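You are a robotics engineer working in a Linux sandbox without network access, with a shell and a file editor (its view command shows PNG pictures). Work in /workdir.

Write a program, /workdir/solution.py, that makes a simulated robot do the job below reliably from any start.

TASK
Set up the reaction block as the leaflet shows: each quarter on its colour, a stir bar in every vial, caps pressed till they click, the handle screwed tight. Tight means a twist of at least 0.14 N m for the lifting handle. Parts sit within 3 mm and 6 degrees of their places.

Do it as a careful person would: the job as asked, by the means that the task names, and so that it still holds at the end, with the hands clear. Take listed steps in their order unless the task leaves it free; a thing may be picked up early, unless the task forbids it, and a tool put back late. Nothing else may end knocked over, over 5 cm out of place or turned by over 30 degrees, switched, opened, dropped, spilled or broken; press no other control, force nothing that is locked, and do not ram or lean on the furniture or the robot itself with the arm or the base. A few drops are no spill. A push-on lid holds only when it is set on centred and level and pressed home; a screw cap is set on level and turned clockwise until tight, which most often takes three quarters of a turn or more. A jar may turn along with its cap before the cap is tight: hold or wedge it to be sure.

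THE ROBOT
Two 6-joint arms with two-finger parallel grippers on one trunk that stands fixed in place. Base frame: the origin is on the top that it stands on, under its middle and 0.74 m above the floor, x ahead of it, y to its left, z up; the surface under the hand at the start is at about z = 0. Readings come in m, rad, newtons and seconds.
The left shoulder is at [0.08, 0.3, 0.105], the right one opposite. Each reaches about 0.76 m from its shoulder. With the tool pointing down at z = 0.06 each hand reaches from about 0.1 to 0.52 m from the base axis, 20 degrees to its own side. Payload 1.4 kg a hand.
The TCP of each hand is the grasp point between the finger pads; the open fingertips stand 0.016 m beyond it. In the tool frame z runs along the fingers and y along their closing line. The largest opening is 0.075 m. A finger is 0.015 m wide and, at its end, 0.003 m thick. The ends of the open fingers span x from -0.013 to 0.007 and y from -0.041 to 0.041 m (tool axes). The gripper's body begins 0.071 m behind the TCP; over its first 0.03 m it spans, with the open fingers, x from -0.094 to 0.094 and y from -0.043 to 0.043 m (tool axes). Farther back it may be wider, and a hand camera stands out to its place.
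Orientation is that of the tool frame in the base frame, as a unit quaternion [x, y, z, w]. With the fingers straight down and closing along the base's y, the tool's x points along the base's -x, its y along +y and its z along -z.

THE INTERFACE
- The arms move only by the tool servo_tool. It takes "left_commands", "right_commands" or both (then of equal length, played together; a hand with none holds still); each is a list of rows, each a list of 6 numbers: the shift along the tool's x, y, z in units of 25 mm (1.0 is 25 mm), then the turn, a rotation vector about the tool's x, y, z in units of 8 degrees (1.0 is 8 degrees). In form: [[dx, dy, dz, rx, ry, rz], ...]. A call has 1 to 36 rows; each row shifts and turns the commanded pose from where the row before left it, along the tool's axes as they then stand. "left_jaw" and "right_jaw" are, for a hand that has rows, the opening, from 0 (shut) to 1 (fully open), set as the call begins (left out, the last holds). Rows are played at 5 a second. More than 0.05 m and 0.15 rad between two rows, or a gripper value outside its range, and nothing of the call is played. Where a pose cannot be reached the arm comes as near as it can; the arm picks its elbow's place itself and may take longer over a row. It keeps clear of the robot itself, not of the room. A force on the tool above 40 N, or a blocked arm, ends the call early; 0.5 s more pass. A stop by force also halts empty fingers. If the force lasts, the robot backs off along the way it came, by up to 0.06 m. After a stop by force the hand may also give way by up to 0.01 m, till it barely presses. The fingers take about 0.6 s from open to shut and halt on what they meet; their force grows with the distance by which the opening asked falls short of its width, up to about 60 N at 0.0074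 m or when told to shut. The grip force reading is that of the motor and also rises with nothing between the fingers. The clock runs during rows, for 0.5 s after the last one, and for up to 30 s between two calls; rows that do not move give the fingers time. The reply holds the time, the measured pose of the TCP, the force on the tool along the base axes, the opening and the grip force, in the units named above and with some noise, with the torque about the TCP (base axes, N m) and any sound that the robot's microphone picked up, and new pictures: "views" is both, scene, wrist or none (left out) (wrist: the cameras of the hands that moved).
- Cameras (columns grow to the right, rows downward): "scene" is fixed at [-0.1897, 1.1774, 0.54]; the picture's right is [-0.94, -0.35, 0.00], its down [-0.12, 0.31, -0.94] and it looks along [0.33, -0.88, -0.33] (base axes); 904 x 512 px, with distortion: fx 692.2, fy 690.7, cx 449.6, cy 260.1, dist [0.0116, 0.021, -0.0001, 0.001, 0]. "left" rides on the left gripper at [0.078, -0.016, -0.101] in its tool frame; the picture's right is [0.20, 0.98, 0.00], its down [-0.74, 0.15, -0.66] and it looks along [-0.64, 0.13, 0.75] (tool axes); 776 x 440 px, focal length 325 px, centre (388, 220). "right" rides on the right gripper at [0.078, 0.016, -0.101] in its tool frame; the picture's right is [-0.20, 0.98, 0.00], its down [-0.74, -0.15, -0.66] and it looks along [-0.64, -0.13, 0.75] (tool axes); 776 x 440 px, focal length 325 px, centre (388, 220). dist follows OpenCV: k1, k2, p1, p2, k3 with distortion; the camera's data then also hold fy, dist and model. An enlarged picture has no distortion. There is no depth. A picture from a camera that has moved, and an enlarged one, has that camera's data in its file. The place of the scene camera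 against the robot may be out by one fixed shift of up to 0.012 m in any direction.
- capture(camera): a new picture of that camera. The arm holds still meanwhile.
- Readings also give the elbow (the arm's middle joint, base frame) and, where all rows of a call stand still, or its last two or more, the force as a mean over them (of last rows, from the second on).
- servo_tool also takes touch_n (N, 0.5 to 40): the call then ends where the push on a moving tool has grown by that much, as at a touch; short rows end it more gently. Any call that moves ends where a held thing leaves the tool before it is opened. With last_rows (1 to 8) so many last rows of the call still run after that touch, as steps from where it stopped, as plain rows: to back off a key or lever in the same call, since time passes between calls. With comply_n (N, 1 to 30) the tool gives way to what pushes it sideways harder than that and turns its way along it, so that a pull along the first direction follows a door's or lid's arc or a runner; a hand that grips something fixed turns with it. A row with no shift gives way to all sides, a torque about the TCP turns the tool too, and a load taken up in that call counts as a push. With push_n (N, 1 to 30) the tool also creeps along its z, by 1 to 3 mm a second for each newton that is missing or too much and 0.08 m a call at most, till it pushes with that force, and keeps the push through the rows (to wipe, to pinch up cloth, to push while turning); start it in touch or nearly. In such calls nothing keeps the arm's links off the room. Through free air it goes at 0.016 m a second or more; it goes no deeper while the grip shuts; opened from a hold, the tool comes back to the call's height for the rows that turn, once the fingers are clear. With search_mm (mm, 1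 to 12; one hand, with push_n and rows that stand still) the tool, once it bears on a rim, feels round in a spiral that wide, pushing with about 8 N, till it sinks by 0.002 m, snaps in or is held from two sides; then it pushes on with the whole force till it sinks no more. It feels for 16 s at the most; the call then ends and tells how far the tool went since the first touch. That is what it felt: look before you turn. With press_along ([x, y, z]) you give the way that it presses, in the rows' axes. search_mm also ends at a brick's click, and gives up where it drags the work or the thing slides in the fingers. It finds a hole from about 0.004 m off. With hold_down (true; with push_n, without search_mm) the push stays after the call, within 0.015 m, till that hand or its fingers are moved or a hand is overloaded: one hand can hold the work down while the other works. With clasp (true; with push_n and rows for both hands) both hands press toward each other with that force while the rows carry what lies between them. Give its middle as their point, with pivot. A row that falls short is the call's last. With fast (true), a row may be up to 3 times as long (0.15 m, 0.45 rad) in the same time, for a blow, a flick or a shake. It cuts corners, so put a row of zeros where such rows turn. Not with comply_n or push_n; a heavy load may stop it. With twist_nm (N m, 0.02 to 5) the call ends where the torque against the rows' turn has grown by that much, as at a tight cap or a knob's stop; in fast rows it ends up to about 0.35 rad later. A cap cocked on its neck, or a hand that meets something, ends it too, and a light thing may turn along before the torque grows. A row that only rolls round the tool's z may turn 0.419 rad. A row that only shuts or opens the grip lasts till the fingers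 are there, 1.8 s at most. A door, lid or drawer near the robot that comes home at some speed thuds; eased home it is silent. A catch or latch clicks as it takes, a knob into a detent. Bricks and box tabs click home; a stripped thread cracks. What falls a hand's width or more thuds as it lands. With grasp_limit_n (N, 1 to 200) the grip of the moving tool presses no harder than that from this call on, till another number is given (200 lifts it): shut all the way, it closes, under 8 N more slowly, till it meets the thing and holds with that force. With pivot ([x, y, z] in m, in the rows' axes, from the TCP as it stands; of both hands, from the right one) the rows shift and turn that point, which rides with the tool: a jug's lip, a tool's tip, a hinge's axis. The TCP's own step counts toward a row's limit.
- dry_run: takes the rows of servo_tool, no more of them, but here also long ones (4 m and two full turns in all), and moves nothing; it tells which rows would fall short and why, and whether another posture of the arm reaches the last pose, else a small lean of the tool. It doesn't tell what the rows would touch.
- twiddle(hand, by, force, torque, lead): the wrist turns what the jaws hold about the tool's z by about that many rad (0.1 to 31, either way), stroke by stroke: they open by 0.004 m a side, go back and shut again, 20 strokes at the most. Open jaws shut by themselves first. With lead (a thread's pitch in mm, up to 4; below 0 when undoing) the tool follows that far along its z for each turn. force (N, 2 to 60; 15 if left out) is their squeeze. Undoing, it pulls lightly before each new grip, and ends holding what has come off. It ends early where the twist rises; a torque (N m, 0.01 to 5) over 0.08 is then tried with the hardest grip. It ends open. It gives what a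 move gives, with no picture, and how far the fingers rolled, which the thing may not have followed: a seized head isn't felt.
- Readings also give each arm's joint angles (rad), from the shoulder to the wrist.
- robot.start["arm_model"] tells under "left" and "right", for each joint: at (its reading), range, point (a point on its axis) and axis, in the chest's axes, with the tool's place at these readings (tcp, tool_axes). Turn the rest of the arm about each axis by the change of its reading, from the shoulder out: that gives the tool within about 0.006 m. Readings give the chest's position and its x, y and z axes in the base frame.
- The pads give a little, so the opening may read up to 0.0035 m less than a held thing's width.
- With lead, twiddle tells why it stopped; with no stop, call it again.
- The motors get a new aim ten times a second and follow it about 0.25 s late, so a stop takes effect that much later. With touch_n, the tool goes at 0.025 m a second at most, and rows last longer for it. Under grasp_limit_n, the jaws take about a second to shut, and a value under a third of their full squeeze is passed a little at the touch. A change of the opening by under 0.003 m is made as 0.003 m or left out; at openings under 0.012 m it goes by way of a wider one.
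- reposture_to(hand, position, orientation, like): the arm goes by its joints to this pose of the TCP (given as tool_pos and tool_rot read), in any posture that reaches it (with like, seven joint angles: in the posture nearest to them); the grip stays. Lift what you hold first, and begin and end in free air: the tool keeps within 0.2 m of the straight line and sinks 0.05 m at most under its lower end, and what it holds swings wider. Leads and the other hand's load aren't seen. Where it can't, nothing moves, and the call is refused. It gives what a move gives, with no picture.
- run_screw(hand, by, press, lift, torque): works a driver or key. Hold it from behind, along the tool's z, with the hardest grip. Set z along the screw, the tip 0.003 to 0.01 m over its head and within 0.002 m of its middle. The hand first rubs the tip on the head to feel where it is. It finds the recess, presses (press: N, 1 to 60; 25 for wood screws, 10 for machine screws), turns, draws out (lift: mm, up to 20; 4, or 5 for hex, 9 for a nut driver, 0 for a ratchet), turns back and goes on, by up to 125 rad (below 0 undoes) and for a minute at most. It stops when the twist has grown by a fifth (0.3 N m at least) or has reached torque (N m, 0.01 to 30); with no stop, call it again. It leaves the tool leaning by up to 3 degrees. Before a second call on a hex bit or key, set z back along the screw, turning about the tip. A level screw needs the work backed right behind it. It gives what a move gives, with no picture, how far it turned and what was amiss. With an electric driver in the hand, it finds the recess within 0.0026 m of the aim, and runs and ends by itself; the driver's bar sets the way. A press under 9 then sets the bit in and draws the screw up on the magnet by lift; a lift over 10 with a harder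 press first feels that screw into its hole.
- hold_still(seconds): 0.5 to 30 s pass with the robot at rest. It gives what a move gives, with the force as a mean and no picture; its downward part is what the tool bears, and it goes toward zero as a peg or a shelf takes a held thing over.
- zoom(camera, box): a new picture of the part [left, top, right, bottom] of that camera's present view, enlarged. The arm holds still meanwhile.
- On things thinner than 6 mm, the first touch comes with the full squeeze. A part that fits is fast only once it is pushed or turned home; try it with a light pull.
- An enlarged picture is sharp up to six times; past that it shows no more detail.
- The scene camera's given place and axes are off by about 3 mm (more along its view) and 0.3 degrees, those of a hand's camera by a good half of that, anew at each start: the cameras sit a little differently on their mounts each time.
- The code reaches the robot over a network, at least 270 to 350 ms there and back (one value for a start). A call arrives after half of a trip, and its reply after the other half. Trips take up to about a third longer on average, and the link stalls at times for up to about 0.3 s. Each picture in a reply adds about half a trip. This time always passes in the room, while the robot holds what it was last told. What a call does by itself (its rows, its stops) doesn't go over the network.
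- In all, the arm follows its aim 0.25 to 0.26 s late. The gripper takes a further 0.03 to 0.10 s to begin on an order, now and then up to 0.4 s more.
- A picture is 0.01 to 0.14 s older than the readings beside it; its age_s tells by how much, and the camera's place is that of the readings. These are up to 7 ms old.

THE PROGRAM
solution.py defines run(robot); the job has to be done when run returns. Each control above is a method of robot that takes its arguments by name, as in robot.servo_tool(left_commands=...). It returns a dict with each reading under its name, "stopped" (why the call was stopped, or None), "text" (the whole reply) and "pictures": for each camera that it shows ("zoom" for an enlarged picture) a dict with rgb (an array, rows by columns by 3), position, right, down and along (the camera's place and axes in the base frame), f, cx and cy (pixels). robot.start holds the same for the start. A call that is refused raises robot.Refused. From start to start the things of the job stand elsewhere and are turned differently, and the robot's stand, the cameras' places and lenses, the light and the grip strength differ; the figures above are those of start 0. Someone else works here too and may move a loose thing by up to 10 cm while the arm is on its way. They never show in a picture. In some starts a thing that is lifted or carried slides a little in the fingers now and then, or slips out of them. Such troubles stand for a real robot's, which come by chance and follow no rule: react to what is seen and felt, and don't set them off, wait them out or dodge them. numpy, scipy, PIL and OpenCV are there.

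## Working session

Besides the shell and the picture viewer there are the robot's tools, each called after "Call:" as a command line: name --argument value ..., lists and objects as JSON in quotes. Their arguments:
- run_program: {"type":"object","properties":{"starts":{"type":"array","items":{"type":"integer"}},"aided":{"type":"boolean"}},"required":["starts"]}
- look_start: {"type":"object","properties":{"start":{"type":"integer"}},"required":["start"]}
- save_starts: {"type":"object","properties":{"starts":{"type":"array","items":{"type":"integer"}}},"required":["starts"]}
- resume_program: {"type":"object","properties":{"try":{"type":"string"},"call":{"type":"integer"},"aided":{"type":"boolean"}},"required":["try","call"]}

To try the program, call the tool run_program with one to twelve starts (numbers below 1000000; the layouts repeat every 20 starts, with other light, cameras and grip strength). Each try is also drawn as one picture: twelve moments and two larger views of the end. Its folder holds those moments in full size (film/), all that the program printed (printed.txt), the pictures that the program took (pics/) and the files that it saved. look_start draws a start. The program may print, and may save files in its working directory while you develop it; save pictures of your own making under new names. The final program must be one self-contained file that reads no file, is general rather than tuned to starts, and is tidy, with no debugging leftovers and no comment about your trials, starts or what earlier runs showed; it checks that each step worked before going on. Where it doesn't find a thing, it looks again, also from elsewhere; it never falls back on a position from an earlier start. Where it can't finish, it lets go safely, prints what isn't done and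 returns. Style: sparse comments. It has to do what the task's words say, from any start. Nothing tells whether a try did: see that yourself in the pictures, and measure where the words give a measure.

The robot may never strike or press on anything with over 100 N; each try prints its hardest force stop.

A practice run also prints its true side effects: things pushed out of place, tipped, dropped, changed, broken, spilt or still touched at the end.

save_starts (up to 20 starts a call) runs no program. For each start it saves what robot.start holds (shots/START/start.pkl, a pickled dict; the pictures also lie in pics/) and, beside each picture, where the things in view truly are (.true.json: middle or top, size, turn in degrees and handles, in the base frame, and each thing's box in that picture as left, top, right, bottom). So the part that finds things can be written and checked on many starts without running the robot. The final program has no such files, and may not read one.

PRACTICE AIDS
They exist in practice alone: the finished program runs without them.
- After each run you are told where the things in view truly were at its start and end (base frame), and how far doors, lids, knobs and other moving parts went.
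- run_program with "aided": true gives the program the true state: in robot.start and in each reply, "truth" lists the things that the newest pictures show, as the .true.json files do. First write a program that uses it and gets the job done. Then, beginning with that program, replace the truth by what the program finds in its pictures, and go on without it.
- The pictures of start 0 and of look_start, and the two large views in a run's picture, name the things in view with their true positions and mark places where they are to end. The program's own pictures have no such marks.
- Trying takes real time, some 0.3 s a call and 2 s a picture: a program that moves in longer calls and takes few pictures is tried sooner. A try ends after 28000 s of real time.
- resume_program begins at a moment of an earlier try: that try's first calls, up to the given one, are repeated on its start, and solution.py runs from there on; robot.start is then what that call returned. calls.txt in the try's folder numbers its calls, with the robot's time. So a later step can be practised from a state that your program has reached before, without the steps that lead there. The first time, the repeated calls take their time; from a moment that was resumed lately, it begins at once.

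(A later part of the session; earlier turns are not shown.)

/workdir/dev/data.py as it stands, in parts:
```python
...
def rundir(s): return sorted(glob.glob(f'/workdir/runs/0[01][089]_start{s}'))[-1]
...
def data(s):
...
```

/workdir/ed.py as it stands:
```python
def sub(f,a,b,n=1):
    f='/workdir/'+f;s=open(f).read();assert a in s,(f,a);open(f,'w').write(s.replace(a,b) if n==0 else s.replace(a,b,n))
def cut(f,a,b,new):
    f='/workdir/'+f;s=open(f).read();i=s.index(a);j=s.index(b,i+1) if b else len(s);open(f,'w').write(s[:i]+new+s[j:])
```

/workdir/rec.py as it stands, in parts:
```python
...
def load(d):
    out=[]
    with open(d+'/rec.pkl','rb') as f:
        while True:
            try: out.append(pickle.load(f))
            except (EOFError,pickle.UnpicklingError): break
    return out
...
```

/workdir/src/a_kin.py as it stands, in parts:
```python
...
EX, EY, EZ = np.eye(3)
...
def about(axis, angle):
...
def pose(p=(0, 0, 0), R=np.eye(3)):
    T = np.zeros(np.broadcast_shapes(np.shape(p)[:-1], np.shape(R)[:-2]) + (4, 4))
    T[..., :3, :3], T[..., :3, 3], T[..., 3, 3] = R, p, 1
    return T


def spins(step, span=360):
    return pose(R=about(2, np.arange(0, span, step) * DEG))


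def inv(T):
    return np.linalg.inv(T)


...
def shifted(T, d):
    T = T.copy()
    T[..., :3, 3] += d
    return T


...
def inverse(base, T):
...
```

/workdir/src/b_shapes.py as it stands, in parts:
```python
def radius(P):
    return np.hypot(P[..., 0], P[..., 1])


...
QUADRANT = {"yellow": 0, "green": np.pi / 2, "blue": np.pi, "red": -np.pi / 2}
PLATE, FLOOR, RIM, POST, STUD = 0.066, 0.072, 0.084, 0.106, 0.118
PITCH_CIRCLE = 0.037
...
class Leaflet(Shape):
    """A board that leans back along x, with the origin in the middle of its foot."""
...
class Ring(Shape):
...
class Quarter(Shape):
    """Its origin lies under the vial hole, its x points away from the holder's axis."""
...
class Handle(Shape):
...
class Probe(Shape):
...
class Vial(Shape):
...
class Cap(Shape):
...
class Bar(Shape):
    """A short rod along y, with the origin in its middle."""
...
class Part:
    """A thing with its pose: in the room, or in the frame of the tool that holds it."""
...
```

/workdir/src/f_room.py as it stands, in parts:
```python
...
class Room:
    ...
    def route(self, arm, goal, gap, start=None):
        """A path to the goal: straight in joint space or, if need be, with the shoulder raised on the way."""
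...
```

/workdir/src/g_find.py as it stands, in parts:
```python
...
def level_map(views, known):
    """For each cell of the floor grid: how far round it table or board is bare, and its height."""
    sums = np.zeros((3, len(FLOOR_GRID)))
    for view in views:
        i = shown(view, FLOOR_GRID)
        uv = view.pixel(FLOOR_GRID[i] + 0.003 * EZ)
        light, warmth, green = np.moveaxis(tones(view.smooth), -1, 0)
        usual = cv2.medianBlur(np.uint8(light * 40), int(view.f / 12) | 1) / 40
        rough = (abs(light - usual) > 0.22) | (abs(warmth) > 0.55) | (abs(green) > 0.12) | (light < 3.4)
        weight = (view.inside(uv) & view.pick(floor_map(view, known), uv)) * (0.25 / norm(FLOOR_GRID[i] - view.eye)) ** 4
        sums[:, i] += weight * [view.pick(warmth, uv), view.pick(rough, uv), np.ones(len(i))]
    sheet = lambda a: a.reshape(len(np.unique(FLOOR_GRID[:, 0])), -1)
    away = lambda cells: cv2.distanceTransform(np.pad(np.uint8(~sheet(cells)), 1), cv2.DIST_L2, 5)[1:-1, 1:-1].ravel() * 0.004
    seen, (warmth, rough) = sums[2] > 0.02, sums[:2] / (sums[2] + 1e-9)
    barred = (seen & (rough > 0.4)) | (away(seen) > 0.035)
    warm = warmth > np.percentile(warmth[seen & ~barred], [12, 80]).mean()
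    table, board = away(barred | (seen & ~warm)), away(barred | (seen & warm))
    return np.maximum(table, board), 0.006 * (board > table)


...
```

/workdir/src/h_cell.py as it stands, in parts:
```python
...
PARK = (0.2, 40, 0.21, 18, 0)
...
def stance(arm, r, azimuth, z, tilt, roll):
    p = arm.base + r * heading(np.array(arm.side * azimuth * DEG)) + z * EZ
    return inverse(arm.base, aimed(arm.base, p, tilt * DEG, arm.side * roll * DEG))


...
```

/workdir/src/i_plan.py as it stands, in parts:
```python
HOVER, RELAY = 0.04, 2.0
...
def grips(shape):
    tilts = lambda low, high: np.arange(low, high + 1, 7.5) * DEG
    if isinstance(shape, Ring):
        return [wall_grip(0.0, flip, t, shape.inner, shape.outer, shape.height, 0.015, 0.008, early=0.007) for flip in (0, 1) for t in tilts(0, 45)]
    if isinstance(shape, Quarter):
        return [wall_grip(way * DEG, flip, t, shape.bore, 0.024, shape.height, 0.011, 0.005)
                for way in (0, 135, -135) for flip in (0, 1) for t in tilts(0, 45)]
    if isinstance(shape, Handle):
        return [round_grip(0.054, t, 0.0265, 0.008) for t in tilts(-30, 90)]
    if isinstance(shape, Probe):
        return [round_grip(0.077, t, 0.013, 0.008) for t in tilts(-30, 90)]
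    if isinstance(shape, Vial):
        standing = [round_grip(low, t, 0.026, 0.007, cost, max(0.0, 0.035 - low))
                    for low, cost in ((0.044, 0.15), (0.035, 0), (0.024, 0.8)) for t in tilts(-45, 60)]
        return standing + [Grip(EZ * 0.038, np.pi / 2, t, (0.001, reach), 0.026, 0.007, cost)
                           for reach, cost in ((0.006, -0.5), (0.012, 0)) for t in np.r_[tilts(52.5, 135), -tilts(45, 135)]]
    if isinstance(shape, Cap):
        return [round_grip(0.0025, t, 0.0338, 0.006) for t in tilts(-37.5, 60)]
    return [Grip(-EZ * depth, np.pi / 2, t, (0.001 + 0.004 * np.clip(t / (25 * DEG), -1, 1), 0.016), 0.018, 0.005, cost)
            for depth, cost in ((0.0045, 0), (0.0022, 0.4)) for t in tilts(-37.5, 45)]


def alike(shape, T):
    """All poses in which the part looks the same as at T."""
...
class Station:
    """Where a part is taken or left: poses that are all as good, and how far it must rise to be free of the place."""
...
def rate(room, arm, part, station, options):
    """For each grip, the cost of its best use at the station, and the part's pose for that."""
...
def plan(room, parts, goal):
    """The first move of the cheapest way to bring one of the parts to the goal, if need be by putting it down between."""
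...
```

View /workdir/view/m.png

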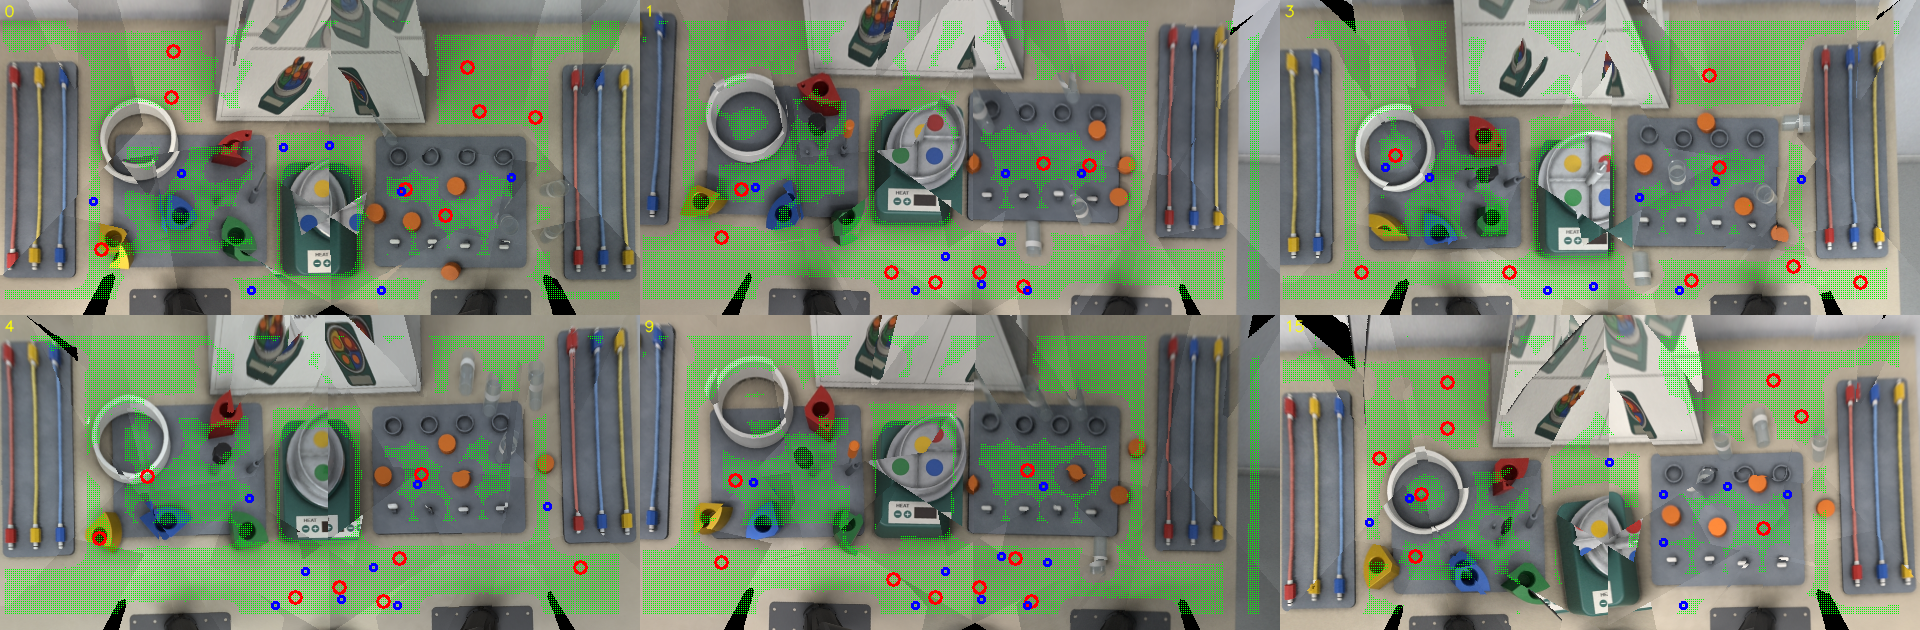

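```bash
cd /workdir && python3 - <<'E'
from ed import *
sub('src/g_find.py','''    table, board = away(barred | (seen & ~warm)), away(barred | (seen & warm))
''','''    warm = away(seen & warm) < away(seen & ~warm)
    table, board = away(barred | ~warm), away(barred | warm)
''')
open('src/i_plan.py','a').write('''def quadrant(colour):
    return pose(R=about(2, QUADRANT[colour] + np.pi / 4)) @ pose([PITCH_CIRCLE, 0, FLOOR])


class Seat:
    """Where a part belongs, in the stirrer's frame, and how far above that it is still free."""

    def __init__(self, shape, T, rise):
        self.shape, self.T, self.rise, self.part = shape, T, rise, None

    def station(self, room):
        T = room.stirrer.T @ self.T
        below = [p for p in room.parts if isinstance(p.shape, Vial) and radius(p.T[:3, 3] - T[:3, 3]) < 0.005]
        poses = T @ spins(10) if isinstance(self.shape, Bar) else alike(self.shape, T)
        return Station(self.shape, poses, self.rise, True, below)


def leaflet_steps():
    vial, bar, cap, foot = Vial(), Bar(), Cap(), Quarter.height - Quarter.depth
    over = lambda z: [shifted(quadrant(colour), z * EZ) for colour in QUADRANT]
    return {"insulating ring": [Seat(Ring(), pose(PLATE * EZ), 0.027)],
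            "quarters": [Seat(Quarter(colour), quadrant(colour), 0.039) for colour in QUADRANT],
            "lifting handle": [Seat(Handle(), pose(POST * EZ), 0.018)],
            "vials": [Seat(vial, T, 0.034) for T in over(foot)],
            "stir bars": [Seat(bar, T, 0.008) for T in over(foot + Vial.height + 0.0065)],
            "caps": [Seat(cap, T, 0.016) for T in over(foot + Vial.height - 0.0095)],
            "temperature probe": [Seat(Probe(), quadrant("red") @ pose([*Quarter.socket, foot]), 0.034)]}


def hardest(room, seats):
    """The seat that would be hardest to get at once the others are taken."""
    def cost(seat):
        room.fixtures, fixtures = room.fixtures + [Part(s.shape, room.stirrer.T @ s.T) for s in seats if s is not seat], room.fixtures
        options, station = grips(seat.shape), seat.station(room)
        costs = [(rate(room, arm, None, station, options)[0] + [g.cost for g in options]).min() for arm in room.arms]
        room.fixtures = fixtures
        return min(costs[0] + (not near_left), costs[1] + near_left, 9) + 0.1 * min(*costs, 9)

    loose = [p.T[1, 3] for p in room.parts if type(p.shape) is type(seats[0].shape) and not p.seat]
    near_left = 3 * bool(sum(loose) > 0) / 3
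    return seats[0] if len(seats) == 1 else max(seats, key=cost)


''')
sub('src/i_plan.py','''        return min(costs[0] + (not near_left), costs[1] + near_left, 9) + 0.1 * min(*costs, 9)

    loose = [p.T[1, 3] for p in room.parts if type(p.shape) is type(seats[0].shape) and not p.seat]
    near_left = 3 * bool(sum(loose) > 0) / 3
''','''        return min(costs[0] + RELAY * (side < 0), costs[1] + RELAY * (side > 0))

    side = sum(p.T[1, 3] for p in room.parts if type(p.shape) is type(seats[0].shape) and not p.seat)
''')
E
cat > dev/plan1.py <<'E'
from data import *
import time
def world(s):
    c,truth,G=data(s);lf,keep=pickle.load(open(rundir(s)+'/found.pkl','rb'));c.parts.append(Part(Leaflet(),lf));c.ground=.012;c.steps=S=leaflet_steps();L=list(S.values())
    KINDS=dict([('ring',L[0][0].shape),*[(x.shape.paint+' q',x.shape) for x in L[1]],('handle',L[2][0].shape),('cap',L[5][0].shape),('probe',L[6][0].shape),('glass',L[3][0].shape),('bar',L[4][0].shape)])
    P=[Part(KINDS[n],T) for n,T in keep];c.parts+=P;c.level=level_map(c.views,[c.stirrer]+[p for p in P if p.shape.paint!="label"]);return c,P
if __name__=='__main__':
  for s in map(int,sys.argv[1:]):
    c,P=world(s);out='%2d'%s;t0=time.time()
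    for nm,seats in c.steps.items():
        seats=list(seats);out+=' |'+nm.split()[-1][:2]
        while seats:
            seat=hardest(c,seats);seats.remove(seat);goal=seat.station(c);cand=[p for p in P if p.shape is seat.shape and not p.seat];out+=' '
            for k in range(4):
                p,m=plan(c,cand,goal);cand=[p]
                if not np.isfinite(m.cost): out+='INF';break
                arm=m.arm;out+=arm.name[0]+('%.1f'%m.cost if k==0 else '')
                park=stance(arm,*PARK);g=m.grip;T=m.source@g.T
                if c.route(arm,inverse(arm.base,shifted(T,m.source[:3,:3]@g.back*HOVER)),g.opening,park) is None: out+='!a'
                D=rate(c,arm,p,m.station,[g])[1][0];c.parts.remove(p);arm.held=p;p.local=inv(g.T)
                if c.route(arm,inverse(arm.base,shifted(D@g.T,m.station.rise*EZ)),g.width,inverse(arm.base,shifted(T,.036*EZ))) is None: out+='!b'
                arm.held=None;c.parts.append(p);p.T=D
                if m.station is goal: break
            p.T=goal.poses[0] if nm!='stir bars' else shifted(goal.poses[0],-.063*EZ);p.seat=seat
    print(out,'t%.0f'%(time.time()-t0),flush=True)
E
(timeout 550 python3 dev/plan1.py 0 1 2 3 4 5 6 7 8 9 > /tmp/a.txt 2>&1 & timeout 550 python3 dev/plan1.py 10 11 12 13 14 15 16 17 18 19 > /tmp/b.txt 2>&1; wait); cat /tmp/a.txt /tmp/b.txt
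```

```text
 0 |ri l0.7 |qu l0.6 l1.4 l4.3l l1.9 |ha l0.3 |vi l0.8 r1.1 r0.6 r0.6 |ba l0.6 r1.0 r4.5l r1.0 |ca l0.3 r0.9 r0.3 r0.7 |pr l0.3 t49
 1 |ri l0.7 |qu l0.8 l0.9 l4.7r l4.7l |ha l0.3 |vi l1.4 l0.7 r1.6 r1.8 |ba l1.3 l0.6 r1.3 r0.5 |ca l1.3 r1.9 r1.7 r0.4 |pr l0.2 t55
 2 |ri l0.7 |qu l0.8 l0.4 l2.6 l2.4 |ha l0.2 |vi l1.4 l1.1 r1.3 r0.6 |ba l1.0 l0.6 r1.2 r0.6 |ca l0.3 l0.7 l1.4 r0.5 |pr l0.2 t46
 3 |ri l0.6 |qu l2.7l l2.8l l1.1 INF |ha l0.2 |vi l0.5 r1.1 r2.5 l5.0l |ba l1.1 l0.7 r1.0 r1.6 |ca l0.4 r1.0 r0.6 r0.3 |pr l0.2 t71
 4 |ri l0.7 |qu l0.8 l2.1 l2.7 l2.1 |ha l0.3 |vi r1.3 r1.1 r1.3 r4.8l |ba r1.1 l1.0 r1.2 r0.4 |ca r1.3 r1.4 r0.6 r0.5 |pr l0.4 t65
 5 |ri l0.7 |qu l0.8 l2.8r l1.0 l4.4l |ha l0.3 |vi l1.1 r1.5 r1.1 r4.7l |ba r1.1 l0.6 r1.2 r0.4 |ca l0.3 r1.4 r0.6 r0.6 |pr l0.4 t56
 6 |ri l0.7 |qu l2.7l l2.8l l0.7 INF |ha l0.4 |vi l1.8 l1.1 r1.4 r0.6 |ba l1.4 l0.6 r1.2 r0.4 |ca l0.4 r1.3 l1.1 r0.4 |pr l0.3 t51
 7 |ri l0.7 |qu l1.3 l1.1 l2.9 l2.4 |ha l0.3 |vi l1.7 l0.9 r1.2 r0.6 |ba l1.5 l0.6 r1.0 r0.6 |ca l0.6 r1.7 r1.3 r0.4 |pr l0.3 t47
 8 |ri l0.7 |qu l0.6 l2.8l l0.6 INF |ha l0.2 |vi l1.8 l0.7 r1.6 r0.6 |ba l1.3 l0.6 r1.3 r0.4 |ca l0.6 r1.7 r1.5 r0.4 |pr l0.2 t44
10 |ri l0.7 |qu l0.5 l2.7l l0.8 INF |ha l0.2 |vi l1.7 l1.5 r2.9 r4.7l |ba l1.6 l0.6 l0.7 r0.6 |ca l0.3 l1.7 l1.4 r0.6 |pr l0.2 t58
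11 |ri l0.7 |qu l0.5 l2.3 l2.2 l4.4l |ha l0.2 |vi r1.6 r1.3 r1.3 r2.4 |ba l1.3 l0.6 r1.1 r0.7 |ca r1.4 r1.2 r0.9 r0.6 |pr l0.3 t53
12 |ri l0.7 |qu l0.7 l1.1 l1.9 l1.9 |ha l0.4 |vi l2.0 l1.8 r1.3 r4.5l |ba l1.4 l0.6 r1.2 r0.4 |ca l0.5 r1.4 r1.3 r0.4 |pr l0.4 t52
13 |ri l0.7 |qu l0.6 l0.9 l4.7l l2.6 |ha l0.2 |vi l1.6 l1.1 r1.3 r0.6 |ba l1.7 l0.6 r1.2 r0.5 |ca l0.4 l1.3 l0.9 r0.4 |pr l0.2 t51
14 |ri l0.7 |qu l0.7 l1.0 l2.2 l4.1l |ha l0.3 |vi r1.1 l0.7 r1.0 r0.5 |ba r1.2 l0.7 r1.3 r0.6 |ca l1.4 r0.9 r0.6 r0.3 |pr l0.2 t52
15 |ri l0.6 |qu l0.7 l0.8 l1.9 l2.0 |ha l0.2 |vi l0.7 r1.2 r0.5 r4.7r |ba l0.7 r0.9 r0.7 r1.3 |ca l0.4 l0.6 r0.3 r0.3 |pr l0.2 t69
16 |ri l0.8 |qu l0.9 l0.8 l2.4 l2.1 |ha l0.2 |vi l1.4 r1.9 r1.8 l5.5l |ba l1.4 l0.6 l0.6 r0.5 |ca l0.3 r1.6 l0.6 r0.5 |pr l0.2 t57
17 |ri l0.7 |qu l0.7 l2.7r l2.6r INF |ha l0.2 |vi l0.9 r1.0 r0.5 r1.4 |ba l0.6 r0.6 r0.6 r0.9 |ca l0.3 r0.7 r0.3 r0.3 |pr l0.3 t51
18 |ri l0.8 |qu l0.7 l0.6 l0.9 l2.0 |ha l0.2 |vi l1.4 l0.7 r1.8 r0.7 |ba l1.5 l0.6 l0.7 r0.6 |ca l0.4 r2.9l r2.3l r0.6 |pr l0.2 t43
```

```bash
cd /workdir && cat > dev/plan2.py <<'E'
from plan1 import *
for s in map(int,sys.argv[1:]):
    c,P=world(s);S=c.steps;P[0].T=c.stirrer.T@S['insulating ring'][0].T;P[0].seat=1;Q=S['quarters'];print(s,c.stirrer.T[:2,3])
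    for seat in Q:
        for full in (0,1):
            fx=c.fixtures;c.fixtures=fx+[Part(x.shape,c.stirrer.T@x.T) for x in Q if x is not seat and full];g=grips(seat.shape)
            print('  ',seat.shape.paint,full,[(rate(c,a,None,seat.station(c),g)[0]+[x.cost for x in g]).reshape(6,-1).min(1).round(1).tolist() for a in c.arms]);c.fixtures=fx
E
python3 dev/plan2.py 6 3 | sed 's/inf/-/g'
```

```text
6 [0.34 0.08]
   yellow 0 [[-, -, -, 0.6, -, 0.5], [-, -, 1.5, -, -, 1.7]]
   yellow 1 [[-, -, -, -, -, -], [-, -, -, -, -, -]]
   green 0 [[-, -, -, 0.5, 0.6, -], [-, -, -, 0.9, -, 1.1]]
   green 1 [[-, -, -, -, -, -], [-, -, -, -, -, -]]
   blue 0 [[-, -, 0.6, -, 0.5, -], [-, -, -, 0.7, 0.8, -]]
   blue 1 [[-, -, -, -, -, -], [-, -, -, -, -, -]]
   red 0 [[-, -, 0.6, -, -, 0.7], [-, -, 1.5, -, 0.7, -]]
   red 1 [[-, -, -, -, -, -], [-, -, -, -, -, -]]
3 [0.29 0.07]
   yellow 0 [[-, -, -, 0.5, -, 0.5], [-, -, 0.9, -, -, 1.2]]
   yellow 1 [[-, -, -, -, -, -], [-, -, -, -, -, -]]
   green 0 [[-, -, -, 0.5, 0.5, -], [-, -, -, 0.8, -, 0.8]]
   green 1 [[-, -, -, -, -, -], [-, -, -, -, -, -]]
   blue 0 [[-, -, 0.5, -, 0.5, -], [-, -, -, 0.5, 0.8, -]]
   blue 1 [[-, -, -, -, -, -], [-, -, -, -, -, -]]
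   red 0 [[-, -, 0.5, -, -, 0.5], [-, -, 1.1, -, 0.6, -]]
   red 1 [[-, -, -, -, -, -], [-, -, -, -, -, -]]
```

```bash
cd /workdir && python3 - <<'E'
from ed import *
sub('src/i_plan.py','shape.height, 0.011, 0.005)','shape.height, 0.011, 0.005, early=0 if way else 0.003)')
E
python3 dev/plan2.py 6 | sed 's/inf/-/g'; sed -i 's/    for nm,seats in c.steps.items():/    for nm,seats in list(c.steps.items())[:int(os.environ.get("N",9))]:/' dev/plan1.py; export N=2; (timeout 550 python3 dev/plan1.py 0 1 2 3 4 5 6 7 8 9 > /tmp/a.txt 2>&1 & timeout 550 python3 dev/plan1.py 10 11 12 13 14 15 16 17 18 19 > /tmp/b.txt 2>&1; wait); cat /tmp/a.txt /tmp/b.txt
```

```text
6 [0.34 0.08]
   yellow 0 [[1.0, -, -, 0.6, -, 0.5], [-, -, 1.5, -, -, 1.7]]
   yellow 1 [[1.0, -, -, -, -, -], [-, -, -, -, -, -]]
   green 0 [[1.8, 1.8, -, 0.5, 0.6, -], [1.3, -, -, 0.9, -, 1.1]]
   green 1 [[1.8, 1.8, -, -, -, -], [1.3, -, -, -, -, -]]
   blue 0 [[-, 1.0, 0.6, -, 0.5, -], [-, -, -, 0.7, 0.8, -]]
   blue 1 [[-, 1.0, -, -, -, -], [-, -, -, -, -, -]]
   red 0 [[-, -, 0.6, -, -, 0.7], [-, 1.2, 1.5, -, 0.7, -]]
   red 1 [[-, -, -, -, -, -], [-, 1.2, -, -, -, -]]
 0 |ri l0.7 |qu l0.6 l1.4 l1.1 l3.3l t4
 1 |ri l0.7 |qu l2.1 l1.2 l1.2 l3.2l t3
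 2 |ri l0.7 |qu l0.4 l0.8 l1.0 l1.0 t2
 3 |ri l0.6 |qu l0.5 l1.2 l3.3l l1.1 t4
 4 |ri l0.7 |qu l2.1 l1.7 l3.3l l1.2 t4
 5 |ri l0.7 |qu l0.8 l0.8 l3.3l l3.4l t5
 6 |ri l0.7 |qu l0.6 l1.0 l3.3l l1.1 t5
 7 |ri l0.7 |qu l1.1 l1.3 l1.3 l1.1 t2
 8 |ri l0.7 |qu l0.9 l0.9 l1.3 l1.0 t2
 9 |ri l0.7 |qu l0.6 l0.5 l1.3 l2.4 t2
10 |ri l0.7 |qu l0.5 l1.0 l1.2 l1.0 t2
11 |ri l0.7 |qu l0.5 l1.7 l3.3l l1.0 t4
12 |ri l0.7 |qu l0.7 l1.1 l1.2 l1.1 t2
13 |ri l0.7 |qu l0.6 l0.9 l1.3 l1.1 t2
14 |ri l0.7 |qu l0.7 l1.0 l3.3l l1.1 t4
15 |ri l0.6 |qu l0.7 l0.8 l1.2 l1.1 t3
16 |ri l0.8 |qu l0.8 l0.9 l1.1 l1.0 t2
17 |ri l0.7 |qu l2.8r l1.9 l1.2 l1.2 t4
18 |ri l0.8 |qu l0.7 l0.9 l1.2 l1.1 t2
19 |ri l0.7 |qu l0.8 r0.6 l1.2 l3.1l t4
```

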